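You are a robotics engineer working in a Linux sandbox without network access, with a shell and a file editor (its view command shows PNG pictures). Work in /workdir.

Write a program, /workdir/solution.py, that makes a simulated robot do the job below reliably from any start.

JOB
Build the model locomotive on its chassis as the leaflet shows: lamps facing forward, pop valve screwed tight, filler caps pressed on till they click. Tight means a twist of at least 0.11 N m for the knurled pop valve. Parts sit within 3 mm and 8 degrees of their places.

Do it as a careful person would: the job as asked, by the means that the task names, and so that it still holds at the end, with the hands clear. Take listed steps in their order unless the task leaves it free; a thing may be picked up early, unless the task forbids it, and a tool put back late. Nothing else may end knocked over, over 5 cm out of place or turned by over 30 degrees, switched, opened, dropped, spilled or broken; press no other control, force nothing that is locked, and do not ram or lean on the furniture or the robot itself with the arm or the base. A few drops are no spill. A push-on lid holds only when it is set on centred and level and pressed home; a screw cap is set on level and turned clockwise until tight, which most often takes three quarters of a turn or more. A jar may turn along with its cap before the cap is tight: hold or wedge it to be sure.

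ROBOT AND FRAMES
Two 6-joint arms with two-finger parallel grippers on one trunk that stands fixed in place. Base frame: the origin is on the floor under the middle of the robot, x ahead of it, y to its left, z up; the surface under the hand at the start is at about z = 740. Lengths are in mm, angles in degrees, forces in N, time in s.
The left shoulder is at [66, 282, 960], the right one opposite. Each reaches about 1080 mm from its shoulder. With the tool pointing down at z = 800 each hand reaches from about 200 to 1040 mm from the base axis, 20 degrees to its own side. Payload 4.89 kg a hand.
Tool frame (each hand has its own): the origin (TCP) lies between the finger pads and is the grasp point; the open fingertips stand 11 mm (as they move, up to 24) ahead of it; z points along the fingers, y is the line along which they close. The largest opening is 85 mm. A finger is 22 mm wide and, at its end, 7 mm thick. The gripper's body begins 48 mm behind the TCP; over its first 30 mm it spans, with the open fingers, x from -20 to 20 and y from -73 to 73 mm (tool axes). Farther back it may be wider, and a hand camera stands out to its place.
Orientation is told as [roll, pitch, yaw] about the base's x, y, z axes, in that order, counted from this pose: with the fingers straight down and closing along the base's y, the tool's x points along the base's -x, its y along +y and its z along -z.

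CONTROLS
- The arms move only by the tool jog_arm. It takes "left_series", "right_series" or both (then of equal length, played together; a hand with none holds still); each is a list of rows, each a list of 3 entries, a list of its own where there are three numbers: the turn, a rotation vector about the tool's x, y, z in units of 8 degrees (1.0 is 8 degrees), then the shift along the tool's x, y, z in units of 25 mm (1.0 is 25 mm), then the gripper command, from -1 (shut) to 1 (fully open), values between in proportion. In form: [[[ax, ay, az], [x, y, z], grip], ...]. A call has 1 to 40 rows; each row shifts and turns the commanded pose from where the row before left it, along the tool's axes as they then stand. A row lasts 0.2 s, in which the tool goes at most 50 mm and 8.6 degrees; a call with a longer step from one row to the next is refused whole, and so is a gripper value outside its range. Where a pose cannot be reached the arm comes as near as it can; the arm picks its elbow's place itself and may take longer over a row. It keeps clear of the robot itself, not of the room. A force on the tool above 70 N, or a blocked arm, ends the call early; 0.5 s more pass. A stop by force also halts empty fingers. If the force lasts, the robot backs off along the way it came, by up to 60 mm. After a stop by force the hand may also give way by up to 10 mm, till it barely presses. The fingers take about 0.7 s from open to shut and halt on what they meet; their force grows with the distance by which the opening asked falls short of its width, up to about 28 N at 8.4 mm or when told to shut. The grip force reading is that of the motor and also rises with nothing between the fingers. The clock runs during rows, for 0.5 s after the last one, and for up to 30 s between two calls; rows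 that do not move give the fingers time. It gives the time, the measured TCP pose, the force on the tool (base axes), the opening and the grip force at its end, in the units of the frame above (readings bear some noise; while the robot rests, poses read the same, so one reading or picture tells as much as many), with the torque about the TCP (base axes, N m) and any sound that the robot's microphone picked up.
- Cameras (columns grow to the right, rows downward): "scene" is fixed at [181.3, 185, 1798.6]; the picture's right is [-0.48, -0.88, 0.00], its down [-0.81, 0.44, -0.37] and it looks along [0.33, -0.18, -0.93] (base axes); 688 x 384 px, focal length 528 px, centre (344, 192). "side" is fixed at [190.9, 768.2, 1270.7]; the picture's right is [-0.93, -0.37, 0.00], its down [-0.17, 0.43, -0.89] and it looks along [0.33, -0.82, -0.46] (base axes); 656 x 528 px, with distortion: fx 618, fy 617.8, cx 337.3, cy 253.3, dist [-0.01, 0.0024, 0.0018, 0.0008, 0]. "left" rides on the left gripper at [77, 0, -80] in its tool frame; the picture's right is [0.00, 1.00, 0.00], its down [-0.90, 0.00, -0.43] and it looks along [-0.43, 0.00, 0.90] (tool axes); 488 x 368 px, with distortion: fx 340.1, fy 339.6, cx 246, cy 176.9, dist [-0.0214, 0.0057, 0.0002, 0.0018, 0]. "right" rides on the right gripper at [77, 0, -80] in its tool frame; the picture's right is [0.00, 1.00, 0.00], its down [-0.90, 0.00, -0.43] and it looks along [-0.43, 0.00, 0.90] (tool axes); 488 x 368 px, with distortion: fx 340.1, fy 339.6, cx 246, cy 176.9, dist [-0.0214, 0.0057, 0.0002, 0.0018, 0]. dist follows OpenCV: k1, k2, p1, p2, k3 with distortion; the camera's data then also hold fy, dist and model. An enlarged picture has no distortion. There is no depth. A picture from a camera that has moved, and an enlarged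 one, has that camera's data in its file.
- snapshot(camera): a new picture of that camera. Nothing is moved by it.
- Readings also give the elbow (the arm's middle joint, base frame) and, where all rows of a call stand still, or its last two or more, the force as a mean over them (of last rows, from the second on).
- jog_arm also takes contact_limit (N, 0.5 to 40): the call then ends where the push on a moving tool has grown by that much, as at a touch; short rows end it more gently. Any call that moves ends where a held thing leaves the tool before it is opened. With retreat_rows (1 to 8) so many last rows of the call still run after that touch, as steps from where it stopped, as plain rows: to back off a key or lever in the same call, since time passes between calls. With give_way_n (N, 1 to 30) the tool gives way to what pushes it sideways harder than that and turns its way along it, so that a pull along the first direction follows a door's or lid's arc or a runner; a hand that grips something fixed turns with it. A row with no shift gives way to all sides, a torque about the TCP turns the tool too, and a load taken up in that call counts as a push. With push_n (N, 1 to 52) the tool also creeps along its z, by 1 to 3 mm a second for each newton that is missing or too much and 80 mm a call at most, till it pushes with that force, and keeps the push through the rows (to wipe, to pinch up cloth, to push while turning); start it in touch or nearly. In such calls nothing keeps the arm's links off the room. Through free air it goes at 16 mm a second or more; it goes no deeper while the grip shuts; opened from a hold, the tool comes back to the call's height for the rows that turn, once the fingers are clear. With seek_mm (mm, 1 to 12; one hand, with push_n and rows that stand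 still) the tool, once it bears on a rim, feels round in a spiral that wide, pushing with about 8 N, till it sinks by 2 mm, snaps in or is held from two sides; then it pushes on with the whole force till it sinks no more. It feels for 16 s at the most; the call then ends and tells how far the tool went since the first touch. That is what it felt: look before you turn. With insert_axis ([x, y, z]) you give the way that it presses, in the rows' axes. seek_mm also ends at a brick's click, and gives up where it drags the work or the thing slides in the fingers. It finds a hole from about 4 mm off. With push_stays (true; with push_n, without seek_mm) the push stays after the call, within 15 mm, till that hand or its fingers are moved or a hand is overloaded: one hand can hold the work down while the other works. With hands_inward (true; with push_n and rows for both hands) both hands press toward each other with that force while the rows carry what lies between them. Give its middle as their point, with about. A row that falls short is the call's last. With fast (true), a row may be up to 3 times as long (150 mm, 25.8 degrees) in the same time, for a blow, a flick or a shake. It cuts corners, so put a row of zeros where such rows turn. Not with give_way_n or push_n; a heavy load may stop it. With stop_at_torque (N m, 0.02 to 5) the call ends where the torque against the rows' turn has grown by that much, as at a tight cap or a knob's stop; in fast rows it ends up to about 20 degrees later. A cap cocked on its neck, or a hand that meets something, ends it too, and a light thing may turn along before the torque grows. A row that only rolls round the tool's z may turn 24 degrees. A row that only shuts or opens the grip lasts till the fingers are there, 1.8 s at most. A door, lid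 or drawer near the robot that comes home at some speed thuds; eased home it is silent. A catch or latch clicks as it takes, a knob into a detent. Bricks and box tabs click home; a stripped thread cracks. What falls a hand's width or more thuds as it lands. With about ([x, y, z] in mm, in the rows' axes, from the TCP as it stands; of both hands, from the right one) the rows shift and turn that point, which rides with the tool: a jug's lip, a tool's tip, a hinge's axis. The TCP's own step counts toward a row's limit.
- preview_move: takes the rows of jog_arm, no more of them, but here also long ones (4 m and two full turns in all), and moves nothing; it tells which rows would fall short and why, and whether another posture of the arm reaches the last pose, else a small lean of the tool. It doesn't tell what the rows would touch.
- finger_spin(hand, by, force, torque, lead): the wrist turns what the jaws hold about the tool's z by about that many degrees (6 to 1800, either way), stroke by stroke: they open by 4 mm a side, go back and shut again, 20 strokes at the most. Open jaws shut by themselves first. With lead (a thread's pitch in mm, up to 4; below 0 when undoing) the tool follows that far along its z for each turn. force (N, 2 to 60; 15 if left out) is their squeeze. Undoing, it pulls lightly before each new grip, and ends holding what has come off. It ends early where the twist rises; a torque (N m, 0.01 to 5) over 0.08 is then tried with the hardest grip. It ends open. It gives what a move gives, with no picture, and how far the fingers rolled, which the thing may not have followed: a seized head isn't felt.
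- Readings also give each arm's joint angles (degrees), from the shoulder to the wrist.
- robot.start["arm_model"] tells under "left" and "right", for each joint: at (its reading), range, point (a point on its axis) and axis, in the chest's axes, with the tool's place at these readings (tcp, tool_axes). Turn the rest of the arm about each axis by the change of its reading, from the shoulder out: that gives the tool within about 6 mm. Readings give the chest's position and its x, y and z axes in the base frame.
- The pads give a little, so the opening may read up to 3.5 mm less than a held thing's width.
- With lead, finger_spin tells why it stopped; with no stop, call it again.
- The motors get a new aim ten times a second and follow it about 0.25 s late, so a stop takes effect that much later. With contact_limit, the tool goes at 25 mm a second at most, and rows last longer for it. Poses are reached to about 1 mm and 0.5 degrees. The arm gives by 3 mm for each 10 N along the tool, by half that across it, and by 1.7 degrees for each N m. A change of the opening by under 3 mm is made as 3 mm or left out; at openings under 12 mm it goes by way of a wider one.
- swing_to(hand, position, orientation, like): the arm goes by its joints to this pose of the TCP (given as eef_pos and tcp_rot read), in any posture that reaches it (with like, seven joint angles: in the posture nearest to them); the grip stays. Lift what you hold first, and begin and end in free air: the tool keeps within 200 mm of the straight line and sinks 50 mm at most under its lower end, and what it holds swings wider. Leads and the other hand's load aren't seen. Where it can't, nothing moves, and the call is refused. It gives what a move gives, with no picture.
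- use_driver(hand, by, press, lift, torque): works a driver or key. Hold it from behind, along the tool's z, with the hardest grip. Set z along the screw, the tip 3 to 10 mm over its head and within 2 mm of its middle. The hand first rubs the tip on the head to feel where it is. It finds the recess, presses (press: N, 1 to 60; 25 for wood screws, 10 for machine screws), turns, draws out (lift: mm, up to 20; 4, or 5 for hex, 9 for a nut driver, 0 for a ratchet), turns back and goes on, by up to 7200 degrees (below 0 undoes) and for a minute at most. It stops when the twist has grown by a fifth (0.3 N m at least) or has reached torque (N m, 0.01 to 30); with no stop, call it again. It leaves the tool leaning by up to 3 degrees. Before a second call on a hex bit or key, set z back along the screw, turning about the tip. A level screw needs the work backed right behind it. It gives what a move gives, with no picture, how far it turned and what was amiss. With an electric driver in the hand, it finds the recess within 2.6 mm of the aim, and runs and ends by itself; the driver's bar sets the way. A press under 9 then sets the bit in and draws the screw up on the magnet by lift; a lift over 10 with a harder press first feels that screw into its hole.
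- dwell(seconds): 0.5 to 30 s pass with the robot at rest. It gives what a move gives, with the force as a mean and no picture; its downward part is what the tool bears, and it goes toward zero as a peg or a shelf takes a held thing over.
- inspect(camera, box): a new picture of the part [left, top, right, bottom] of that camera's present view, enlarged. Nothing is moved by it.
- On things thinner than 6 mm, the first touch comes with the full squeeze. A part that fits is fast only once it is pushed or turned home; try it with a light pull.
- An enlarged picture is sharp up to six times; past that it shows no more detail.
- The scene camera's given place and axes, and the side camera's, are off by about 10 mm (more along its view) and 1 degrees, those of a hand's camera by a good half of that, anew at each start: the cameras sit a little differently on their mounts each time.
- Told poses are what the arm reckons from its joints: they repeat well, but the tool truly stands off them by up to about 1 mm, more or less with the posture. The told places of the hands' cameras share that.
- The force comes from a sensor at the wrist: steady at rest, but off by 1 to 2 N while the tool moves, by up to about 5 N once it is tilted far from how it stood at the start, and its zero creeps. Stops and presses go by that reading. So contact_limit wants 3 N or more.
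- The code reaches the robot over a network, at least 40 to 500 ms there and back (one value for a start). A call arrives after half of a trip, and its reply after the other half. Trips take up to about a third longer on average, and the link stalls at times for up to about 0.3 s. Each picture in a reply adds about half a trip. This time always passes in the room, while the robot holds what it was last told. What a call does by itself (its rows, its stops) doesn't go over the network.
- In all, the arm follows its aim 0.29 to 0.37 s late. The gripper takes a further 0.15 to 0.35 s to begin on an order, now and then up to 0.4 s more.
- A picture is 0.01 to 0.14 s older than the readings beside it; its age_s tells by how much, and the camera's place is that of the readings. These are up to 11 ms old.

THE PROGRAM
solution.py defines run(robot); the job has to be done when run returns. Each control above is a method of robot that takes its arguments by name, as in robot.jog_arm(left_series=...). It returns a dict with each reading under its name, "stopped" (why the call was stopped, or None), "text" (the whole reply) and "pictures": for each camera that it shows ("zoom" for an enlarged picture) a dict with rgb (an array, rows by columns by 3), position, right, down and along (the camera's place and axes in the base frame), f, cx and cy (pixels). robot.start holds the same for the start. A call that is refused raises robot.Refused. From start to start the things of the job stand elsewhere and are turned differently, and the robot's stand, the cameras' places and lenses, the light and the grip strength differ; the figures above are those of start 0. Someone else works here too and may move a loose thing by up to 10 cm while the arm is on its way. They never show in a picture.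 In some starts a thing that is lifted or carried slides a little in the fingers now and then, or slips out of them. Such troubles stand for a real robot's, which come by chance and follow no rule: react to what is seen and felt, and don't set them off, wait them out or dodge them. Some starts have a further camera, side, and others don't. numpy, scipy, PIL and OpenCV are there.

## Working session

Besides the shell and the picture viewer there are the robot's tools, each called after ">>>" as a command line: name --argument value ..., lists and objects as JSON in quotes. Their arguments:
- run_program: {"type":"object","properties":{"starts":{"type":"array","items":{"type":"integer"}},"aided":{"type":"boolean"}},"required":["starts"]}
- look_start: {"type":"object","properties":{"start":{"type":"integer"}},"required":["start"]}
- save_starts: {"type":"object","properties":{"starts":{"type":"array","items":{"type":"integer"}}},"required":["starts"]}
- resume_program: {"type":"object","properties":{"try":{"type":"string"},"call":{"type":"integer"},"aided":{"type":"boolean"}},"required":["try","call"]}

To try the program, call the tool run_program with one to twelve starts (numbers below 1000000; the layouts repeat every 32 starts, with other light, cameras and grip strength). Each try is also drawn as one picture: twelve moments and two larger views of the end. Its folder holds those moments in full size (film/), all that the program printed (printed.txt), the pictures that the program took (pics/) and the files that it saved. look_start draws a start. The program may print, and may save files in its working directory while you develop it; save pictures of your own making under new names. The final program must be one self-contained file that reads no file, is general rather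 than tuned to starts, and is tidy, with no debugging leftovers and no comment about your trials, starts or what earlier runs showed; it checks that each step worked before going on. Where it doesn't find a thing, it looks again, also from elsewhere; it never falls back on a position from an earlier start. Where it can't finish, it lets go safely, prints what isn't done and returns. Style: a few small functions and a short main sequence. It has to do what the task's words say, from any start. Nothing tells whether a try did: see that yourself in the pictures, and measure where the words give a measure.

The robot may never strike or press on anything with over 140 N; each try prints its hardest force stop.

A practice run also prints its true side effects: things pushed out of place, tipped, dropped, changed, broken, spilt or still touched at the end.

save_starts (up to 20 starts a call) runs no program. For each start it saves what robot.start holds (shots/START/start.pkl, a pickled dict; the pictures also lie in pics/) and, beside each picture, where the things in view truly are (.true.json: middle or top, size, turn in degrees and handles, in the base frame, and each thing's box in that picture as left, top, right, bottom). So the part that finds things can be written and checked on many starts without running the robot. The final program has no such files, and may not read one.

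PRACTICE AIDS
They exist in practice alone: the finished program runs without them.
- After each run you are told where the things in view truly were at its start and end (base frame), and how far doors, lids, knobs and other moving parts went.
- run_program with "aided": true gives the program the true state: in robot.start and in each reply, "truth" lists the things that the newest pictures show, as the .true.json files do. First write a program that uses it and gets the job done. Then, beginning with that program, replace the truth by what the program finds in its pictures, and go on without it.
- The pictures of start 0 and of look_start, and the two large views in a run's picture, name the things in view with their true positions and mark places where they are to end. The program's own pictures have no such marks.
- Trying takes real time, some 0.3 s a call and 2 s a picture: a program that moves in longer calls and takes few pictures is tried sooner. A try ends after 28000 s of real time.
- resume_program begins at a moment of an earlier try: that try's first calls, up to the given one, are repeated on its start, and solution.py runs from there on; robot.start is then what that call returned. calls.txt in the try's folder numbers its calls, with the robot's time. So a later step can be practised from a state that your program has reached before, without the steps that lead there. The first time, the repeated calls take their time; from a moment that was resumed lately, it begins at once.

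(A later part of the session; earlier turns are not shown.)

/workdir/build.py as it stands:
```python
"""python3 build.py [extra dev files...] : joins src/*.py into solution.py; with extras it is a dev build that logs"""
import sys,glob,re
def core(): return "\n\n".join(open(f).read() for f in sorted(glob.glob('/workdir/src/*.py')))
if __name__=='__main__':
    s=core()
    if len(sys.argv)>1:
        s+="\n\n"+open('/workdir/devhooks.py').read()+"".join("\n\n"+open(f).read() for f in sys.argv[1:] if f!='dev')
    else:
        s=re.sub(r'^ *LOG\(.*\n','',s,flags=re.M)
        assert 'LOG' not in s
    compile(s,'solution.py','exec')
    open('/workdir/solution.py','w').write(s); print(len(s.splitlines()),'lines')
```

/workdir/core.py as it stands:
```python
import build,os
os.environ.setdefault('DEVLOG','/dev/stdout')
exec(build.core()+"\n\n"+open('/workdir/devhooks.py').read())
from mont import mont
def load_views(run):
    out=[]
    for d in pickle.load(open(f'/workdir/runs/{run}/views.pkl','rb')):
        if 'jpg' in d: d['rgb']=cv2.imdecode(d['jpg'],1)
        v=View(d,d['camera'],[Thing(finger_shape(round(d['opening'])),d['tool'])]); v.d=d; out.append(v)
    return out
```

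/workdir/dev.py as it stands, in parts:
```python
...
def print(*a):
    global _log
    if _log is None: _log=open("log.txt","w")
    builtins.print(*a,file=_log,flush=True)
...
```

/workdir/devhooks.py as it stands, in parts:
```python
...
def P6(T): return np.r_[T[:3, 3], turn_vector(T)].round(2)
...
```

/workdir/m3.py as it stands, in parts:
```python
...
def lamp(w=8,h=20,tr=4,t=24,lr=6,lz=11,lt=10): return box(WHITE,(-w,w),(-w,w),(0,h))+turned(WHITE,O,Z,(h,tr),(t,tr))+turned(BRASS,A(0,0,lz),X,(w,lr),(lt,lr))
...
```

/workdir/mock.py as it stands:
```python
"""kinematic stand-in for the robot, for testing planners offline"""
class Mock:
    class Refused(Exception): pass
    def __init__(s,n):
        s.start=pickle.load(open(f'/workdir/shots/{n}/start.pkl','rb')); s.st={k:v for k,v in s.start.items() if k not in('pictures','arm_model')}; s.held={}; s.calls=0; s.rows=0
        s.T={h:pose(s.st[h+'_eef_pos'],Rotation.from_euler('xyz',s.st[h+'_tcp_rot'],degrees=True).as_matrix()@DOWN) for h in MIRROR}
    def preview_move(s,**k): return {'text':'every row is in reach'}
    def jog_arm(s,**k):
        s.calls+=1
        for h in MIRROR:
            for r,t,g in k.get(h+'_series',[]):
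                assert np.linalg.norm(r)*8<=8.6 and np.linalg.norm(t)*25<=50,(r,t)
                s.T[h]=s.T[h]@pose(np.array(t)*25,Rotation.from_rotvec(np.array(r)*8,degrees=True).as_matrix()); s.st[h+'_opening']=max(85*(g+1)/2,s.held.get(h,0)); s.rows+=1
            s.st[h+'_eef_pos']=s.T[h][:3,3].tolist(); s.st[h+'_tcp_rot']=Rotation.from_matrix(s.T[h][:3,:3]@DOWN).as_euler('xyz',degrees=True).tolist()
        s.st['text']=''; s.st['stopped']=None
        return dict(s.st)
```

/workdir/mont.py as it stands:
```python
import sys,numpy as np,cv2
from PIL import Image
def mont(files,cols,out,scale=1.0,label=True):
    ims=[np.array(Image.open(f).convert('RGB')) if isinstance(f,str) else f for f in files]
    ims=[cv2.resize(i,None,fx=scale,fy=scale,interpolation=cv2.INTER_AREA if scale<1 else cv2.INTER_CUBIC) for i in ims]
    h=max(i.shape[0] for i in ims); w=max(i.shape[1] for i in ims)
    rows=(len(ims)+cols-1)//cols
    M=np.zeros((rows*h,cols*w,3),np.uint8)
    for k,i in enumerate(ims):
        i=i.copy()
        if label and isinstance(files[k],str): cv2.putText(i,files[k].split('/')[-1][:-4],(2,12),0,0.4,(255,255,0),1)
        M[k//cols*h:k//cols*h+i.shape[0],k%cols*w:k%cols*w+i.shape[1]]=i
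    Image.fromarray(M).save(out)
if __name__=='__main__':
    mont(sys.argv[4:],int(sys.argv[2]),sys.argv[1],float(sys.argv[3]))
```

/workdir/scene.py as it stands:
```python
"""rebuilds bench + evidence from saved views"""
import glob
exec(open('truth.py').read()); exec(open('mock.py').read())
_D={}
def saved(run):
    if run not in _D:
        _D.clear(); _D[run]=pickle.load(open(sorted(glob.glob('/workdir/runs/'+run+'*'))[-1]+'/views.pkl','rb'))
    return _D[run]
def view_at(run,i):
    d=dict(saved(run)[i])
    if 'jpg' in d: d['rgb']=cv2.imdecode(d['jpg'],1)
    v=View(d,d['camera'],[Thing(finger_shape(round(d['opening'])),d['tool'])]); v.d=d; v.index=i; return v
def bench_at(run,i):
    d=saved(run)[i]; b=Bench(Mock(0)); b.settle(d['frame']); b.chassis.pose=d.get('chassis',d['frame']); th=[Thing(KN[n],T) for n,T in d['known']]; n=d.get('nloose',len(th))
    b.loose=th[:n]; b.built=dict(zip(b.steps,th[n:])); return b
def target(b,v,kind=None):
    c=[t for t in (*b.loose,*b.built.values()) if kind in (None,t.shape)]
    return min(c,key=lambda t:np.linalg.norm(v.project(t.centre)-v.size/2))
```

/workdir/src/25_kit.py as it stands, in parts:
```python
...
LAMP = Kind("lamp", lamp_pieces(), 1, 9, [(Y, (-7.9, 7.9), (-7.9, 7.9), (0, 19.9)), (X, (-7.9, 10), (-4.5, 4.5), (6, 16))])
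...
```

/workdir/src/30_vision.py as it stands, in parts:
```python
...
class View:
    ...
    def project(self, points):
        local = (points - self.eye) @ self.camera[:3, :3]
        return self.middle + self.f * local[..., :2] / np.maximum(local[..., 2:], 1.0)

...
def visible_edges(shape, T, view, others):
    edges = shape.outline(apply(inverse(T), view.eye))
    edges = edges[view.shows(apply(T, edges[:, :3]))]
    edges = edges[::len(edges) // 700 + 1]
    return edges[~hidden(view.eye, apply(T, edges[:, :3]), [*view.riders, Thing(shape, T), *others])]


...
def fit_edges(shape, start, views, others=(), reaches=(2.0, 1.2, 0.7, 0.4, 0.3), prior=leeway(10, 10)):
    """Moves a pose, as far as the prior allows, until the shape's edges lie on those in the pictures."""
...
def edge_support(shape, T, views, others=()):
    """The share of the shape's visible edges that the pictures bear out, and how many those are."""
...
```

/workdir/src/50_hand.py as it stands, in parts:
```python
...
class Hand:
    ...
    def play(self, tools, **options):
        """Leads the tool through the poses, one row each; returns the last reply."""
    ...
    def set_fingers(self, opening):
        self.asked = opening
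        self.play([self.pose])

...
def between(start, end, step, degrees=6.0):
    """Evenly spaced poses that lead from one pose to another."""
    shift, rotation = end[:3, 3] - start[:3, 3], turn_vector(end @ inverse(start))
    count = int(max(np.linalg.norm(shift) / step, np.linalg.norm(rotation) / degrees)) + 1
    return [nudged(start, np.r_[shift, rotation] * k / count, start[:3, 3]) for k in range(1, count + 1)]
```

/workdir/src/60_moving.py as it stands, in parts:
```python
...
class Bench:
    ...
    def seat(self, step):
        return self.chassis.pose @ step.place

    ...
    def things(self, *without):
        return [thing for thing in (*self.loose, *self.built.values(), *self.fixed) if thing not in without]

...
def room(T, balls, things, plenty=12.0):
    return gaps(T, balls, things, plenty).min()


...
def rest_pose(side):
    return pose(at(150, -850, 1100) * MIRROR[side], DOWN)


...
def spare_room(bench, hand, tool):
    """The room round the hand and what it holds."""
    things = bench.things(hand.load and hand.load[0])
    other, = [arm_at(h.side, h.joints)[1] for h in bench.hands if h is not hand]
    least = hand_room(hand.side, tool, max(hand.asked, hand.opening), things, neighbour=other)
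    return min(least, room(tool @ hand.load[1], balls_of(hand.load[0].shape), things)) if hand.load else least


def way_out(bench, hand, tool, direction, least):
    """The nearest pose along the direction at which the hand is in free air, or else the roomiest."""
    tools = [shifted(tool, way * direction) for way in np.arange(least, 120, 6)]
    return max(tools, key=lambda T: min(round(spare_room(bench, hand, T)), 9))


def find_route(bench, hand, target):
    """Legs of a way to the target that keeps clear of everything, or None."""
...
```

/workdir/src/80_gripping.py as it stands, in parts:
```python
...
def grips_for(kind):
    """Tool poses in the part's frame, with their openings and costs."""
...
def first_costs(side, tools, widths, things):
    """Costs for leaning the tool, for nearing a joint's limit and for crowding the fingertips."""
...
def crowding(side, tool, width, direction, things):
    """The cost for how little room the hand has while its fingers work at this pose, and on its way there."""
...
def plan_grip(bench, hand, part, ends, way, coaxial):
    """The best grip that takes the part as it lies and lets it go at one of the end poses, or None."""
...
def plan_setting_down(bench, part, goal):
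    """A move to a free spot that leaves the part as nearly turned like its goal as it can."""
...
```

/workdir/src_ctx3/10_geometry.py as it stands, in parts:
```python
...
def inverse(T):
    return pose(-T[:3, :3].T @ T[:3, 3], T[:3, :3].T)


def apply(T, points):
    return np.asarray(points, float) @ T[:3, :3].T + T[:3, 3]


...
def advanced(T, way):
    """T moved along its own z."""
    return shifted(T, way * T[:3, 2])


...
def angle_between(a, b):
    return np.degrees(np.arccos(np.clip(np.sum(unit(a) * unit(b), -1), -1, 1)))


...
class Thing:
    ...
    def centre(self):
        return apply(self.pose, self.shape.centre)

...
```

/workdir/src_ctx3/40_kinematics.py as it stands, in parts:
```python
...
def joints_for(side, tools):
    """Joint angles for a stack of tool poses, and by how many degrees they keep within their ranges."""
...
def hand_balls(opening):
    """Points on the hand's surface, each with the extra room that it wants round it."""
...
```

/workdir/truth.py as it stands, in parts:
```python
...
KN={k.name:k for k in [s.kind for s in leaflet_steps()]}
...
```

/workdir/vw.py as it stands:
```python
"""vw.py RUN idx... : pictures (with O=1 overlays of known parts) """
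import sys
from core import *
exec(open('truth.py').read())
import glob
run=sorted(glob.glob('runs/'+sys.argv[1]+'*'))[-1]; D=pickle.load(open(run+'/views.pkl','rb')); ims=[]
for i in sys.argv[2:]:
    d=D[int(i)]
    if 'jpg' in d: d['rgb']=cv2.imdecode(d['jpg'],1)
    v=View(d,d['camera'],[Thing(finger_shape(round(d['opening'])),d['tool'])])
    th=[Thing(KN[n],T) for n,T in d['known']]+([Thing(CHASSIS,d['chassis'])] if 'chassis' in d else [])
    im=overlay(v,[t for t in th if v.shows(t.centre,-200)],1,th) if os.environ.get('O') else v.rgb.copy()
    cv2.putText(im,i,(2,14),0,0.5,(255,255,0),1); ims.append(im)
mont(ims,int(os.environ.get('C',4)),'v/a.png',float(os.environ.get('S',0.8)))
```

View /workdir/v/a.png

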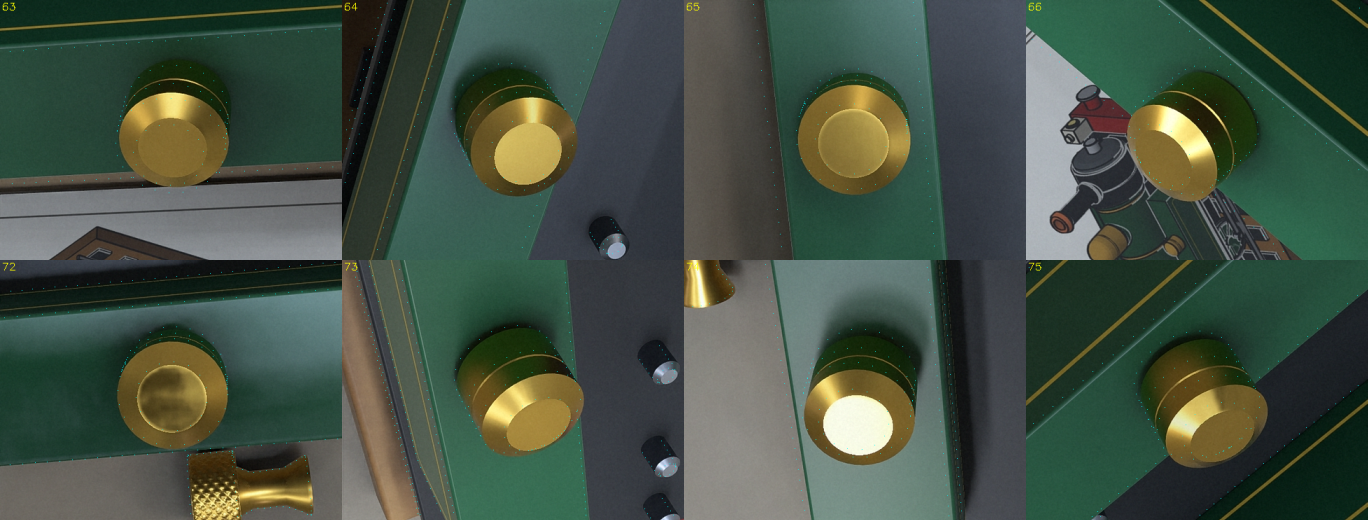

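```bash
cd /workdir && W=170 ./L 016_start0 | sed -n '/605#455 in place/,$p' | grep -v "survey\|last look" | cut -c1-150
```

```text
605#455 in place? pop valve [-0.79 0.76 0.92] 1.23
605#455 ===== smokebox door
612#461 examined smokebox door right 122 0.76 0.21 [0.2 -0.2 0.6 -0.5 -0.8 9.6]
613#461 plan right cost 2.35 w 13.0 grip [-15.5 0. 26.84] leans [(22.0), (15.0)]
619#469 gripped smokebox door opening 12.9 of 13.0 miss [-0.01 -0.39 -0.12 0.03 0.01 -0.11] F [0.7 1.5 0.1]
625#474 in hand 124 0.75 [0.13 0.03 0.05] [-0.04 0.2 0.17]
626#475 chassis 125 0.93 358 [-0.14 -0.02 0. ] [0.2 -0.47 0. -0. -0. -0.05]
629#477 touch [0.83 -0.33 -0.49 0.11 -0.07 -0.05] F [0.5 -2.2 -1.2] op 12.9
637#486 examined smokebox door right 127 0.76 -0.22 [0.6 0.4 -0.3 0.4 -0.1 0. ]
637#486 in place? smokebox door [0.55 0.41 -0.29] 0.4
637#486 ===== gas tank
642#492 examined gas tank right 129 0.76 0.69 [-2.4 -1.9 -0.5 -3. 2.4 -13.7]
643#492 plan right cost 3.13 w 22.0 grip [-11. 0. 42.65] leans [(48.0), (45.0)]
649#501 gripped gas tank opening 22.1 of 22.0 miss [-0.37 0.24 -0.11 0.13 -0.23 -0.09] F [-3.2 5.8 -1.6]
656#507 in hand 131 0.59 [-0.03 0.01 0.07] [0.07 -0.34 -0.07]
657#508 chassis 132 0.8 245 [0.93 0.15 0. ] [0.06 0.37 0. -0. -0. -0.1 ]
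658#510 touch [-0.78 0.28 6.27 -0.18 0.18 0.09] F [-2.6 6.4 -2.9] op 22.1
660#511 push [-0.13 0.36 0.29 -0.11 -0.42 -0.04] F [-3. 4.5 7.2]
668#520 examined gas tank right 134 0.9 0.97 [0.6 -0.1 0.5 -0.3 0. 0. ]
668#520 in place? gas tank [0.18 0.53 0.51] 0.33
668#520 ===== coal bunker
820#628 examined coal bunker left 200 0.59 0.72 [0.6 -2. -1.7 -0.8 -0.1 -0.7]
820#628 plan left cost 1.53 w 7.6 grip [7.2 0. 102.65] leans [(0.0), (0.0)]
827#636 gripped coal bunker opening 8.1 of 7.6 miss [0.86 -0.09 -0.19 -0.11 0.36 -0.02] F [-1. 0.4 -0.4]
832#641 in hand 202 0.77 [-0.03 -0.01 -0.01] [-0.19 -0.08 0.34]
833#642 chassis 203 0.79 162 [0.16 0.1 0. ] [-0.05 0.37 0. -0. -0. -0.19]
836#644 touch [0.34 -0.26 0.41 0.03 -0.03 0.08] F [-0.3 0.9 -2.1] op 8.1
843#653 examined coal bunker left 205 0.71 0.54 [-0.1 0. 1.7 -0.4 0. -0. ]
843#653 in place? coal bunker [-0.03 0.39 1.74] 0.44
843#653 ===== cab front
849#659 examined cab front left 207 0.75 0.84 [0.6 -0.4 -0. -0.5 0.4 -0.6]
850#659 plan left cost 1.09 w 7.6 grip [0. 0. 102.65] leans [(0.0), (0.0)]
855#667 gripped cab front opening 8.1 of 7.6 miss [-0.1 -0.16 -0.31 0.22 -0.19 -0.23] F [-0.3 0.8 0.3]
861#672 in hand 209 0.67 [-0.01 -0.02 0.01] [-0.36 -0.23 0.23]
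861#673 chassis 210 0.87 164 [0.15 0. 0. ] [-0.05 0.29 0. -0. -0. -0.41]
865#675 touch [-0.01 0.37 0.95 0.17 0.02 -0.12] F [0.4 0.8 0.6] op 8.1
874#684 examined cab front left 212 0.76 0.71 [-0.2 0.1 0.6 0.1 -0.1 -0.1]
874#684 in place? cab front [0.24 -0. 0.56] 0.17
874#684 ===== cab roof
884#692 examined cab roof right 214 0.75 0.69 [-1. -0.9 0.6 -0.3 -0.2 -179.8]
885#692 plan right cost 1.01 w 29.6 grip [-0. 0. 28.17] leans [(7.0), (0.0)]
891#700 gripped cab roof opening 29.9 of 29.6 miss [-0.35 0.1 0.35 -0.15 -0.13 0.24] F [-0.3 -0.5 -0.1]
898#705 in hand 216 0.67 [0.16 0.01 0.03] [0.01 -0.1 -0.19]
899#706 chassis 217 0.4 8 [0.27 -0. 0. ] [-0.05 0.54 0. -0. -0. -0.43]
902#708 touch [0.39 -0.01 0.72 0.11 0.03 -0.11] F [0. 0.1 0.4] op 29.9
910#717 examined cab roof right 219 0.7 0.86 [0.4 0.3 0.7 0.1 -0. -0.1]
910#717 in place? cab roof [-0.45 -0.31 0.69] 0.19
910#717 ===== buffer
917#723 examined buffer right 221 0.77 0.49 [0.9 0.2 -0.1 -2.4 0.8 -176.3]
918#723 plan right cost 2.62 w 21.8 grip [-16.08 0. 21.68] leans [(3.0), (21.0)]
925#731 gripped buffer opening 21.6 of 21.8 miss [0.18 0.49 0.64 -0.01 -0.08 0.32] F [0.5 -0.4 0.6]
932#736 in hand 223 0.76 [-0.23 0.01 -0.09] [0.01 -0.09 -0.04]
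932#737 chassis 224 0.77 201 [0.01 -0.29 0. ] [0.28 0.17 0. -0. -0. -0.35]
936#739 touch [-0.21 0.16 -0.29 0.21 0.1 0.04] F [1.3 -3. 0.2] op 21.6
945#748 examined buffer right 226 0.73 0.23 [0.6 0.4 0.5 -0.2 2. 0.2]
945#748 in place? buffer [0.63 0.23 0.51] 2.02
945#748 ===== buffer
952#754 examined buffer right 228 0.72 0.65 [0. -0.2 0.3 0.3 -0.6 -3.5]
952#754 plan right cost 2.54 w 21.8 grip [16.08 0. 21.68] leans [(1.0), (15.0)]
960#762 gripped buffer opening 21.6 of 21.8 miss [0.04 0.26 0.46 0.19 -0.34 -0.39] F [0.1 -0.7 0. ]
967#767 in hand 230 0.64 [-0.16 0. -0.13] [-0.04 -0.36 -0.14]
968#768 chassis 231 0.76 69 [-0.37 0.41 0. ] [-0.11 -0.08 0. -0. -0. -0.4 ]
971#770 touch [-0.26 0.31 0.46 -0.23 -0.04 0.13] F [-0.1 -1.7 -0.7] op 21.6
980#779 examined buffer right 233 0.8 0.11 [-0.4 0.2 0.4 -0.5 -2.7 -0.7]
980#779 in place? buffer [0.46 -0.18 0.42] 2.76
980#779 ===== lamp
988#785 examined lamp right 235 0.63 0.33 [-0.5 0. 1.3 -0.1 2.6 2.4]
1000#785 plan left cost 3.77 w 17.9 grip [1.05 -14.82 30.58] leans [(15.0), (15.0)]
1015#789 SETBACK no free way for the hand
1015#789 ===== lamp
1028#796 examined lamp right 237 0.57 0.53 [0.3 -0.2 0.2 0.5 -0.9 0.3]
1040#796 plan left cost 3.31 w 17.9 grip [1.05 -14.82 30.58] leans [(16.0), (15.0)]
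1055#800 SETBACK no free way for the hand
1055#800 ===== lamp
1070#807 examined lamp right 239 0.57 0.53 [-0. -0. 0. 0.2 -0. -0.5]
1080#807 plan left cost 3.47 w 17.9 grip [1.05 -14.82 30.58] leans [(16.0), (15.0)]
1094#811 SETBACK no free way for the hand
1094#811 ===== lamp
1108#818 examined lamp right 241 0.61 0.52 [0.4 0. 0.2 0.1 -0.1 -0.4]
1120#818 plan left cost 3.56 w 17.9 grip [1.05 -14.82 30.58] leans [(16.0), (15.0)]
1136#822 SETBACK no free way for the hand
1136#822 ===== lamp
1150#829 examined lamp right 243 0.58 0.52 [-0.3 -0.1 -0.3 -0.1 0.1 0.6]
1160#829 plan left cost 3.3 w 17.9 grip [1.05 -14.82 30.58] leans [(16.0), (15.0)]
1174#833 SETBACK no free way for the hand
1174#833 ===== lamp
1190#840 examined lamp right 245 0.57 0.52 [-0.1 0.2 0.1 -0.1 0.2 0.1]
1200#840 plan left cost 3.37 w 17.9 grip [1.05 -14.82 30.58] leans [(16.0), (15.0)]
1216#844 SETBACK no free way for the hand
1216#844 ===== lamp
1230#851 examined lamp right 247 0.62 0.53 [0.1 -0.3 0. -0.4 -0.3 -0.3]
1242#851 plan left cost 3.69 w 17.9 grip [1.05 -14.82 30.58] leans [(15.0), (15.0)]
1258#855 SETBACK no free way for the hand
1258#855 ===== lamp
1270#862 examined lamp right 249 0.6 0.52 [0.1 0.2 -0. 0.4 -0.1 -0.2]
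1280#862 plan left cost 3.7 w 17.9 grip [1.05 -14.82 30.58] leans [(16.0), (15.0)]
1293#866 SETBACK no free way for the hand
1293#866 ===== lamp
1306#873 examined lamp right 251 0.55 0.5 [-0.1 0.5 0.1 2.6 -0.2 0.3]
1314#873 plan right cost 4.29 w 17.9 grip [1.05 -12.23 32.82] leans [(18.0), (15.0)]
1325#882 gripped lamp opening 17.9 of 17.9 miss [-0.74 -0.2 -0.58 -0.07 -0.13 -0.11] F [1.5 -1.8 1.1]
1335#887 in hand 253 0.48 [-0.03 0.05 -0.06] [0.16 -0.07 0.05]
1335#887 slid? 0.62 [-0.55 0.07 -0.45] [0.08 -4.66 0.1 ]
1335#887 SETBACK the lamp has slid too far in the fingers
1339#892 in hand 254 0.6 [-0.14 0.08 -0.1 ] [0.11 -0.18 0.09]
1345#896 ===== lamp
1358#906 examined lamp left 256 0.61 0.58 [-2. -1.2 0.2 -3.9 8.1 -2.8]
1368#906 plan left cost 2.81 w 17.9 grip [1.05 8.44 28.81] leans [(2.0), (0.0)]
1376#914 gripped lamp opening 17.9 of 17.9 miss [-0.31 -0.4 -0.02 -0.35 -0.17 -0.05] F [0.4 0.3 1.6]
1385#919 in hand 258 0.49 [0.1 -0.06 0.05] [-0.06 -0.15 -0.04]
1386#919 slid? 0.5 [0.02 -0.06 -0.14] [-0.04 -2.23 -0.04]
1387#920 chassis 259 0.9 96 [0.18 -0.11 0. ] [0.02 0.04 0. -0. -0. -0.37]
1391#922 touch [-0.36 0.22 0.52 0.17 0.04 0.26] F [0.2 0.2 1.4] op 17.9
1402#931 examined lamp left 261 0.73 0.37 [-0.8 0.7 0.6 1.3 3.4 -0.3]
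1402#931 in place? lamp [-0.09 0.4 0.52] 3.62
1402#931 ===== lamp
1410#937 examined lamp left 263 0.62 0.6 [-0.2 0.5 -0.6 -0.2 1.5 0.6]
1411#937 plan left cost 2.12 w 17.9 grip [1.05 -5.37 31.04] leans [(15.0), (15.0)]
1419#945 gripped lamp opening 17.9 of 17.9 miss [-0.33 -0.13 0.72 0.23 -0.18 0.06] F [0.7 0.2 0. ]
1428#950 in hand 265 0.57 [-0.27 -0.05 -0.27] [-0.09 0.31 -0.06]
1428#951 chassis 266 0.85 110 [0.02 -0.12 -0. ] [0.17 0.14 0. -0. -0. -0.41]
1433#953 touch [-0.08 0.44 8.86 0.14 -0.22 -0.01] F [-0.7 -0.1 0.6] op 17.9
1436#954 push [-0.33 -0.01 4.36 0.04 -0.12 0.02] F [-0.5 1.2 -0.8]
1446#955 < jog_arm {'push_n': 12, 'insert_axis': [0.26, 0.00, 0.96], 'seek_mm': 4} {'stopped': 'stopped in row 5 (left hand): it sank and bears again,
1446#955 seek [-0.97 -0.39 0.84 1.04 -0.41 -0.07] F [0.8 -1.3 1.3]
1457#964 examined lamp left 268 0.75 0.69 [-0.5 0.2 0.6 1.7 0.2 -0.2]
1457#964 in place? lamp [-0.43 -0.12 0.64] 1.75
```

```bash
cd /workdir && W=170 ./L 016_start0 | grep "survey" | cut -c1-110 | grep -v "0.66 \(boiler\|cab roof\|dome\|gas\|chim\|pop\)"
```

```text
94#90 survey 0.66 coal bunker 0.34 0.52 [-326. 89. -70. -1. -8. 92.]
97#90 survey 0.66 cab front 0.55 0.84 [-223. -47. -71. -0. 0. -0.]
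101#90 survey 0.66 side tank 0.61 0.91 [-143. -197. -73. 2. 22. -160.]
104#90 survey 0.66 smokebox 0.55 0.56 [203. 47. -71. -2. 1. -0.]
105#90 survey 0.66 smokebox door 0.54 0.42 [5. -163. -53. -72. -6. -145.]
112#90 survey 0.66 buffer 0.61 0.44 [81. -115. -65. -59. -65. -87.]
114#90 survey 0.66 lamp 0.74 0.77 [16. 77. -73. 2. 6. 148.]
116#90 survey 0.66 lamp 0.48 0.44 [-207. 47. -48. 112. 102. 4.]
118#90 survey 0.66 filler cap 0.48 0.87 [30. -101. -58. -145. 98. 13.]
121#90 survey 0.0 boiler 0.62 0.82 [-329. 79. -71. 2. -1. 8.]
124#90 survey 0.0 coal bunker 0.3 0.7 [-140. -198. -76. 9. 3. -70.]
127#90 survey 0.0 cab front 0.55 0.84 [-223. -47. -71. -0. 0. -0.]
128#90 survey 0.0 side tank 0.82 0.93 [-428. -19. -79. -0. 0. -46.]
131#90 survey 0.0 side tank 0.6 0.91 [-143. -197. -73. 2. 21. -160.]
134#90 survey 0.0 smokebox 0.55 0.56 [203. 49. -72. 1. 1. -2.]
135#90 survey 0.0 smokebox door 0.52 0.44 [4. -164. -53. -73. -12. -150.]
137#90 survey 0.0 gas tank 0.62 0.68 [75. -206. -71. 73. 60. -62.]
138#90 survey 0.0 dome 0.59 0.93 [384. -10. -80. -2. -1. 75.]
139#90 survey 0.0 chimney 0.64 0.28 [272. 61. -71. 0. -1. 28.]
140#90 survey 0.0 pop valve 0.62 0.89 [30. -96. -71. -2. 0. -48.]
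142#90 survey 0.0 buffer 0.61 0.44 [81. -115. -65. -63. -57. -78.]
143#90 survey 0.0 buffer 0.58 0.44 [-47. -174. -65. -84. -40. -109.]
144#90 survey 0.0 lamp 0.49 0.45 [-207. 48. -48. 112. 102. 4.]
145#90 survey 0.0 filler cap 0.67 0.79 [-29. -95. -72. 0. -1. 30.]
147#90 survey 0.0 filler cap 0.75 0.87 [-140. -78. -71. -2. -1. 30.]
706#570 survey 0.66 coal bunker 0.31 0.56 [-232. -46. -70. -2. 2. 0.]
709#570 survey 0.66 cab front 0.58 0.84 [-223. -47. -71. -0. 0. -0.]
712#570 survey 0.66 buffer 0.65 0.46 [81. -115. -65. -63. -57. -78.]
715#570 survey 0.66 lamp 0.66 0.71 [17. 78. -73. 1. 4. 148.]
717#570 survey 0.66 lamp 0.53 0.17 [-205. 46. -71. -0. 1. -97.]
721#570 survey 0.0 coal bunker 0.31 0.56 [-232. -46. -70. -2. 2. 0.]
725#570 survey 0.0 cab front 0.58 0.84 [-223. -47. -71. -0. 0. -0.]
726#570 survey 0.0 buffer 0.65 0.46 [81. -115. -65. -63. -57. -78.]
728#570 survey 0.0 buffer 0.64 0.39 [-46. -173. -65. -84. -39. -109.]
730#570 survey 0.0 lamp 0.55 0.25 [-206. 45. -71. -5. -1. -98.]
776#620 survey 0.66 coal bunker 0.61 0.83 [-308. -44. -70. 1. -0. 0.]
780#620 survey 0.66 cab front 0.58 0.85 [-223. -45. -71. 0. -0. 0.]
783#620 survey 0.66 buffer 0.64 0.45 [-47. -173. -65. -72. 30. -31.]
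786#620 survey 0.66 lamp 0.54 0.33 [-206. 46. -72. -2. 2. -99.]
790#620 survey 0.0 coal bunker 0.61 0.83 [-308. -44. -70. 1. -0. 0.]
794#620 survey 0.0 cab front 0.59 0.85 [-223. -45. -71. 0. -0. 0.]
795#620 survey 0.0 buffer 0.64 0.45 [-47. -173. -65. -72. 30. -31.]
797#620 survey 0.0 buffer 0.59 0.68 [80. -115. -63. -57. 59. 70.]
800#620 survey 0.0 lamp 0.53 0.44 [-204. 44. -71. -2. -9. -97.]
803#620 survey 0.0 lamp 0.68 0.36 [17. 79. -73. 2. -0. 148.]
```

```bash
cd /workdir && cat > t20.py <<'EOF'
import core,sys
from core import *
exec(open('scene.py').read())
run='016_start0'; b=bench_at(run,235); lamp=target(b,view_at(run,235),LAMP)
print(P6(inverse(b.frame)@lamp.pose))
step=b.steps[16]; goal=b.seat(step)
for h in b.hands: h.play(between(h.pose,rest_pose(h.side),40))
for h in b.hands:
    t0=time.time(); plan=plan_grip(b,h,lamp,goal@LAMP.twins,Z,False); print(h.side,plan and plan.cost,time.time()-t0)
    if not plan: continue
    h.set_fingers(plan.width+6); tool=plan.start@plan.grip
    above=way_out(b,h,tool,-tool[:3,2],30); tgt=advanced(above,-8)
    print(' joints',joints_for(h.side,tool),joints_for(h.side,tgt),'room',[round(spare_room(b,h,advanced(tool,-w)),1) for w in range(0,130,10)], np.linalg.norm((tgt-tool)[:3,3]))
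    print(' from',h.joints, P6(tgt))
    t0=time.time(); print(' route',bool(find_route(b,h,tgt)),time.time()-t0)
EOF
export OMP_NUM_THREADS=1 OPENBLAS_NUM_THREADS=1; python3 t20.py
```

```text
[ 16.68  78.61 -72.94   2.45  -0.34 147.51]
right None 1.9254608154296875
left None 1.9857628345489502
```

```bash
cd /workdir && cat > vf.py <<'EOF'
"""vf.py RUN kind idx... : refits the kind in those views (jointly in pairs 'a,b') and overlays"""
import core,sys
from core import *
exec(open('scene.py').read())
run=sys.argv[1]; kind=KN[sys.argv[2]]; ims=[]
for grp in sys.argv[3:]:
    idx=[int(i) for i in grp.split(',')]; b=bench_at(run,min(idx[-1]+int(os.environ.get('NEXT',1)),len(saved(run))-1)); V=[view_at(run,i) for i in idx]; p=target(b,V[-1],kind)
    T=fit_edges(kind,p.pose,V,b.things(p)); print(idx,edge_support(kind,T,V,b.things(p)),P6(inverse(b.frame)@T),'tilt',angle_between(T[:3,2],Z).round(1))
    for v in V:
        im=v.rgb.copy(); e=visible_edges(kind,T,v,b.things(p))
        for u in v.project(apply(T,e[:,:3])): cv2.circle(im,tuple(np.round(u).astype(int)),1,(255,0,0),-1)
        ims.append(im)
mont(ims,int(os.environ.get('C',4)),'v/a.png',float(os.environ.get('S',0.8)))
EOF
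export OMP_NUM_THREADS=1 OPENBLAS_NUM_THREADS=1; python3 vf.py 016_start0 lamp 234,235 255,256 260,261 262,263
```

```text
[234, 235] (np.float64(0.6334962335186715), 236) [ 17.14  78.3  -71.64  -1.     0.46 149.8 ] tilt 0.8
[255, 256] (np.float64(0.6049244189788593), 254) [-204.62   46.1   -71.04    1.94    0.92  -98.98] tilt 1.9
[260, 261] (np.float64(0.7276508228113199), 245) [110.42  41.04   0.59   1.38   3.59  -0.97] tilt 3.8
[262, 263] (np.float64(0.6183185687113767), 210) [-240.93 -105.79  -71.92   -0.87    0.74   90.11] tilt 1.0
```

View /workdir/v/a.png

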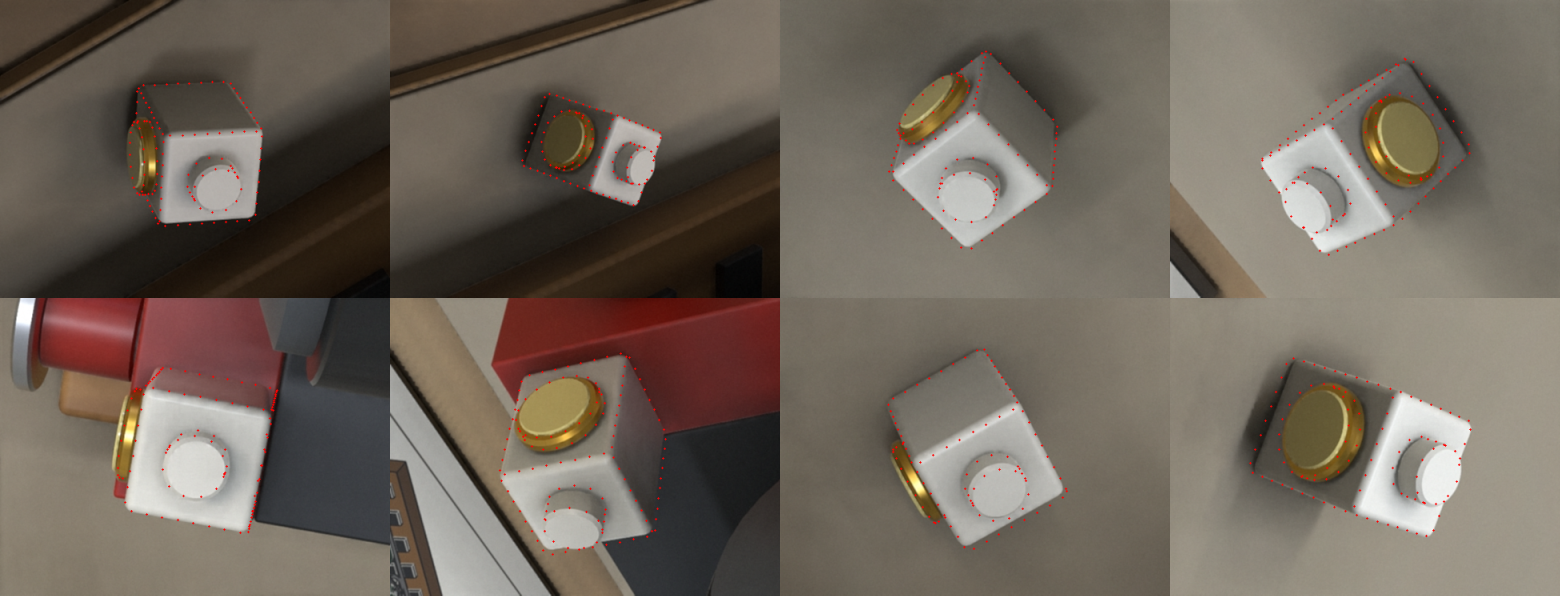

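```bash
cd /workdir && sed -i 's/235/236/g' t20.py && export OMP_NUM_THREADS=1 OPENBLAS_NUM_THREADS=1; python3 t20.py
```

```text
[ 17.16  78.3  -71.65  -1.01   0.48 149.89]
right None 2.066202163696289
left None 2.1248271465301514
```

```bash
cd /workdir && cat > t21.py <<'EOF'
import core,sys
from core import *
exec(open('scene.py').read())
run='016_start0'
for i in (236,238,240):
  b=bench_at(run,i); lamp=target(b,view_at(run,i),LAMP)
  step=b.steps[16]; goal=b.seat(step); print(P6(inverse(b.frame)@lamp.pose), [ (t.shape.name) for t in b.loose], len(b.built))
  for h in b.hands:
    t0=time.time(); plan=plan_grip(b,h,lamp,goal@LAMP.twins,Z,False); print(h.side,plan and plan.cost,time.time()-t0)
    g,w,c=grips_for(LAMP); 
    for T in (lamp.pose,goal):
        cs,ti=first_costs(h.side,T[None,None]@g[:,None],w,b.things(lamp)); print('   finite',np.isfinite(cs).sum(),np.isfinite(cs+ti).sum(),len(g))
EOF
export OMP_NUM_THREADS=1 OPENBLAS_NUM_THREADS=1; python3 t21.py
```

```text
[ 17.16  78.3  -71.65  -1.01   0.48 149.89] ['lamp', 'lamp'] 16
right None 2.1259236335754395
   finite 3250 1126 9180
   finite 2488 1199 9180
left None 3.2302863597869873
   finite 2204 807 9180
   finite 2294 1254 9180
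[ 17.    78.61 -71.41   0.4    0.85 150.18] ['lamp', 'lamp'] 16
right None 2.0516176223754883
   finite 3264 1196 9180
   finite 2488 1199 9180
left None 1.9099397659301758
   finite 2200 848 9180
   finite 2294 1254 9180
[ 17.04  78.64 -71.37   0.53   1.07 149.67] ['lamp', 'lamp'] 16
right None 1.7272799015045166
   finite 3258 1206 9180
   finite 2488 1199 9180
left None 1.8274953365325928
   finite 2199 857 9180
   finite 2294 1254 9180
```

```bash
cd /workdir && python3 build.py dev && diff solution.py runs/016_start0/solution.py; cat > t21.py <<'EOF'
import core,sys
from core import *
exec(open('scene.py').read())
run='016_start0'
b=bench_at(run,238); lamp=target(b,view_at(run,238),LAMP)
step=b.steps[16]; goal=b.seat(step)
n=[0,0]; _c=core.crowding
def cr(side,tool,w,d,th):
    r=_c(side,tool,w,d,th); k=int(tool[2,3]>810); n[k]+=1
    if n[k]%25==0: print(k,n,r,P6(inverse(b.frame)@tool))
    return r
core.crowding=cr
for h in b.hands:
    t0=time.time(); plan=plan_grip(b,h,lamp,goal@LAMP.twins,Z,False); print(h.side,plan and plan.cost,time.time()-t0,n)
EOF
export OMP_NUM_THREADS=1 OPENBLAS_NUM_THREADS=1; python3 t21.py
```

```text
1920 lines
0 [25, 0] inf [  6.29  85.18 -39.56  38.59 145.9  -11.22]
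0 [50, 0] inf [ 16.34  79.43 -38.6  155.53  90.14  -1.02]
0 [75, 0] inf [ 22.5   90.19 -39.08 138.74  80.46 -38.16]
0 [100, 0] inf [  12.92   73.48  -41.99 -139.54  -80.81  -36.41]
0 [125, 0] inf [  25.36   74.27  -38.57  -35.21 -130.96  -13.71]
0 [150, 0] inf [  12.16   81.89  -34.63 -169.37   45.23   22.76]
0 [175, 0] inf [  15.67   79.84  -37.01 -161.64   43.31   43.78]
0 [200, 0] inf [  29.63   71.77  -42.19  -31.45 -116.52  -17.28]
0 [225, 0] inf [  22.45   75.82  -46.92  -31.45 -116.52  -17.28]
0 [250, 0] inf [  7.05  84.83 -33.67  42.49 160.13  -6.52]
0 [275, 0] inf [  20.41   77.05  -42.77  -31.45 -116.52  -17.28]
0 [300, 0] inf [   7.03   63.2   -41.51 -129.07  -74.72  -52.47]
0 [325, 0] inf [  11.15   70.37  -40.41 -129.07  -74.72  -52.47]
0 [350, 0] inf [   8.22   65.27  -39.17 -129.07  -74.72  -52.47]
0 [375, 0] inf [   8.76   66.23  -45.08 -129.07  -74.72  -52.47]
0 [400, 0] inf [   9.42   67.34  -36.84 -129.07  -74.72  -52.47]
right None 1.840757131576538 [400, 0]
0 [425, 0] inf [  10.88   82.53  -41.22  -46.23 -173.65    0.98]
0 [450, 0] inf [  20.22   77.23  -37.16  -38.93 -145.31   -9.55]
0 [475, 0] inf [  26.73   73.41  -43.73  -35.21 -130.96  -13.71]
0 [500, 0] inf [  17.69   81.81  -45.14   89.93 -155.17    0.36]
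0 [525, 0] inf [  19.68   85.24  -35.62   83.25 -143.61   11.3 ]
0 [550, 0] inf [  29.82   71.69  -40.2   -35.21 -130.96  -13.71]
0 [575, 0] inf [  19.09   84.25  -45.17   89.93 -155.17    0.36]
0 [600, 1] inf [  22.44   75.99  -35.16 -151.63   40.76   63.28]
0 [625, 1] inf [  23.43   75.34  -40.78  -31.45 -116.52  -17.28]
0 [650, 1] inf [  23.99   75.12  -33.4   -35.21 -130.96  -13.71]
0 [675, 1] inf [  10.95   82.6   -33.22  -46.23 -173.65    0.98]
0 [700, 2] inf [  32.3    70.31  -37.38  -35.21 -130.96  -13.71]
0 [725, 2] inf [ 18.44  78.3  -33.81  42.49 160.13  -6.52]
0 [750, 2] inf [  16.93   80.44  -32.51   83.25 -143.61   11.3 ]
0 [775, 3] inf [ -0.04  88.86 -35.84 168.36 -44.68  21.7 ]
left None 1.866908311843872 [798, 4]
```

```bash
cd /workdir && cat > t21.py <<'EOF'
import core,sys
from core import *
exec(open('scene.py').read())
run='016_start0'
b=bench_at(run,238); lamp=target(b,view_at(run,238),LAMP)
step=b.steps[16]; goal=b.seat(step); g,w,c=grips_for(LAMP); th=b.things(lamp)
print([ (getattr(t.shape,'name','?'),t.centre.round()) for t in th if np.linalg.norm(t.centre-lamp.centre)<200])
for k in np.flatnonzero(np.linalg.norm(g[:,:3,3]-[1.05,-14.82,30.58],axis=1)<0.02):
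    for T in (lamp.pose,goal):
        tool=T@g[k]; print(k,c[k],angle_between(tool[:3,2],-Z).round(),joints_for('left',tool),crowding('left',tool,w[k],-tool[:3,2] if T is not goal else Z,th),[ (getattr(t.shape,'name',i),room(tool,hand_balls(24),[t]).round(1)) for i,t in enumerate(th) if room(tool,hand_balls(24),[t])<6])
EOF
export OMP_NUM_THREADS=1 OPENBLAS_NUM_THREADS=1; python3 t21.py
```

```text
[('side tank', array([618., -78., 840.])), ('side tank', array([540., -78., 840.])), ('filler cap', array([618., -78., 860.])), ('filler cap', array([541., -78., 859.])), ('boiler', array([579., -83., 859.])), ('smokebox', array([ 579., -159.,  860.])), ('chimney', array([ 579., -159.,  907.])), ('dome', array([ 580., -105.,  897.])), ('pop valve', array([580., -55., 896.])), ('smokebox door', array([ 579., -178.,  855.])), ('gas tank', array([580.,   5., 845.])), ('coal bunker', array([580.,  33., 872.])), ('cab front', array([579., -18., 871.])), ('buffer', array([ 611., -200.,  808.])), ('buffer', array([ 547., -200.,  808.])), ('?', array([579., -77., 813.])), ('?', array([579., -78., 757.])), ('?', array([579., -67., 791.])), ('?', array([578.,  54., 809.])), ('?', array([533., -79., 745.])), ('?', array([622., -78., 721.]))]
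6996 2.12553315675542 16.0 (array([30.78, 64.36, 40.87, 89.55, 89.76,  1.32]), np.float64(26.867565010170395)) 0.6033000797176077 [(17, np.float64(3.2)), (24, np.float64(1.6)), (26, np.float64(5.1))]
6996 2.12553315675542 15.0 (array([  41.75,   48.4 ,   68.21,  127.92,   99.92, -139.27]), np.float64(28.729218403544564)) inf [('boiler', np.float64(0.9)), ('smokebox', np.float64(-11.3)), ('chimney', np.float64(-8.5)), ('dome', np.float64(-2.0)), ('smokebox door', np.float64(-2.4)), (17, np.float64(4.7))]
7170 2.12553315675542 16.0 (array([  30.78,   64.36,   40.87,   89.55,   89.76, -178.68]), np.float64(-10.681879158127146)) inf [(17, np.float64(3.2)), (24, np.float64(1.6)), (26, np.float64(5.1)), (29, np.float64(-18.8))]
7170 2.12553315675542 15.0 (array([ 41.75,  48.4 ,  68.21, 127.92,  99.92,  40.73]), np.float64(54.20764702765548)) inf [('boiler', np.float64(0.9)), ('smokebox', np.float64(-11.3)), ('chimney', np.float64(-8.5)), ('dome', np.float64(-2.0)), ('smokebox door', np.float64(-2.4)), (17, np.float64(4.7))]
```

```bash
cd /workdir && cat > t21.py <<'EOF'
import core,sys
from core import *
exec(open('scene.py').read())
run='016_start0'
b=bench_at(run,238); lamp=target(b,view_at(run,238),LAMP)
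for s in (16,17):
  step=b.steps[s]; goal=b.seat(step)
  for h in b.hands:
    t0=time.time(); plan=plan_grip(b,h,lamp,goal@LAMP.twins,Z,False); print(s,h.side,plan and (plan.cost,plan.grip[:3,3]),time.time()-t0)
D=saved(run)
for i in (252,253,254,258,259): print(i,D[i]['side'],D[i]['by'],P6(inverse(b.frame)@D[i]['tool']))
EOF
export OMP_NUM_THREADS=1 OPENBLAS_NUM_THREADS=1; python3 t21.py; grep -n "===== lamp" runs/016_start0/log.txt | wc -l;  O=1 C=3 S=0.8 python3 vw.py 016_start0 252 253 254
```

```text
16 right None 2.143407106399536
16 left None 1.8928232192993164
17 right None 1.7458477020263672
17 left (np.float64(4.169912987423235), array([  1.05, -14.31,  28.64])) 1.2258777618408203
252 right ['take', 'grasp', 'last_look', 'view'] [  28.51   98.48  -10.39   81.29 -141.9    12.26]
253 right ['set_down', 'carry_over', 'check_grip', 'view'] [-226.82 -101.73  -27.15   20.72 -164.08    2.76]
254 right ['set_down', 'carry_over', 'check_grip', 'view'] [-225.52 -105.     25.7    -0.85 -160.52   -0.32]
258 left ['insert', 'carry_over', 'check_grip', 'view'] [ 112.23   49.35   99.69 -126.81  127.66    0.37]
259 left ['put_on', 'insert', 'find_seat', 'view'] [ 112.23   49.35   99.68 -126.81  127.67    0.37]
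11
```

View /workdir/v/a.png

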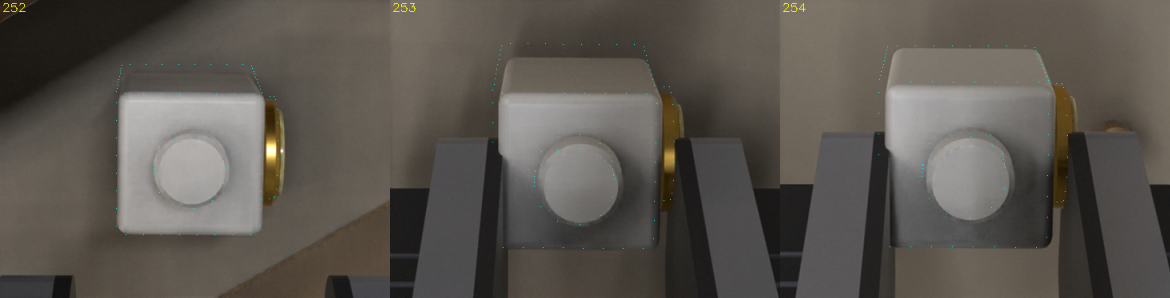

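```bash
cd /workdir && cat > t20.py <<'EOF'
import core,sys
from core import *
exec(open('scene.py').read())
run='016_start0'; b=bench_at(run,238); lamp=target(b,view_at(run,238),LAMP)
step=b.steps[16]; goal=b.seat(step)
for h in b.hands: h.play(between(h.pose,rest_pose(h.side),40))
t0=time.time(); plan=plan_setting_down(b,lamp,goal); h=plan.hand; print(h.side,plan.cost,time.time()-t0)
h.set_fingers(plan.width+6); tool=plan.start@plan.grip
above=way_out(b,h,tool,-tool[:3,2],30); tgt=advanced(above,-8)
print(' joints',joints_for(h.side,tool),joints_for(h.side,tgt),'room',[round(spare_room(b,h,advanced(tool,-w)),1) for w in range(0,130,10)], np.linalg.norm((tgt-tool)[:3,3]))
print(' from',h.joints, P6(inverse(b.frame)@tgt), (inverse(b.frame)@tgt)[:3,:3])
th=b.things()
for w in range(0,130,20): print(w,[ (getattr(t.shape,'name',i),room(advanced(tool,-w),hand_balls(24),[t]).round(1)) for i,t in enumerate(th) if room(advanced(tool,-w),hand_balls(24),[t])<10])
t0=time.time(); print(' route',bool(find_route(b,h,tgt)),time.time()-t0)
EOF
export OMP_NUM_THREADS=1 OPENBLAS_NUM_THREADS=1; python3 t20.py
```

```text
left 3.3123409316559336 4.11313009262085
 joints (array([30.78, 64.36, 40.87, 89.55, 89.76,  1.32]), np.float64(26.867565010170395)) (array([30.77, 64.86, 34.4 , 83.58, 89.76,  1.31]), np.float64(20.39680557110701)) room [np.float64(1.6), np.float64(3.1), np.float64(5.9), np.float64(8.5), np.float64(12.0), np.float64(12.0), np.float64(12.0), np.float64(12.0), np.float64(12.0), np.float64(12.0), np.float64(12.0), -20.0, -20.0] 37.999999999999964
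 from [-95.94  -9.74 105.14  95.4   90.   -95.94] [  28.87  101.14   -4.43   83.25 -143.61   11.3 ] [[-0.48 -0.87 -0.14]
 [-0.84  0.5  -0.23]
 [ 0.27  0.   -0.96]]
0 [('lamp', np.float64(3.0)), ('side tank', np.float64(8.5)), (18, np.float64(3.2)), (25, np.float64(1.6)), (27, np.float64(5.1))]
20 [('lamp', np.float64(7.0)), (18, np.float64(5.9)), (25, np.float64(6.3))]
40 []
60 []
80 []
100 []
120 []
 route False 2.234334945678711
```

```bash
cd /workdir && W=170 ./L 016_start0 | grep "smokebox [lr]" ; O=1 C=4 S=0.7 python3 vw.py 016_start0 88 89 93 94 95 96 97
```

```text
371#307 examined smokebox right 89 0.69 0.57 [0.7 -0.2 0.1 -0.7 -0.6 1.8]
398#333 examined smokebox right 94 0.72 0.28 [-0.7 0.2 0.5 -0.6 0.4 -180. ]
402#336 examined smokebox right 95 0.7 0.26 [-0.1 -0. 0.2 -0.2 0. -179.8]
406#339 examined smokebox right 96 0.69 0.28 [0.1 0. 0. -0. -0.1 -0.1]
```

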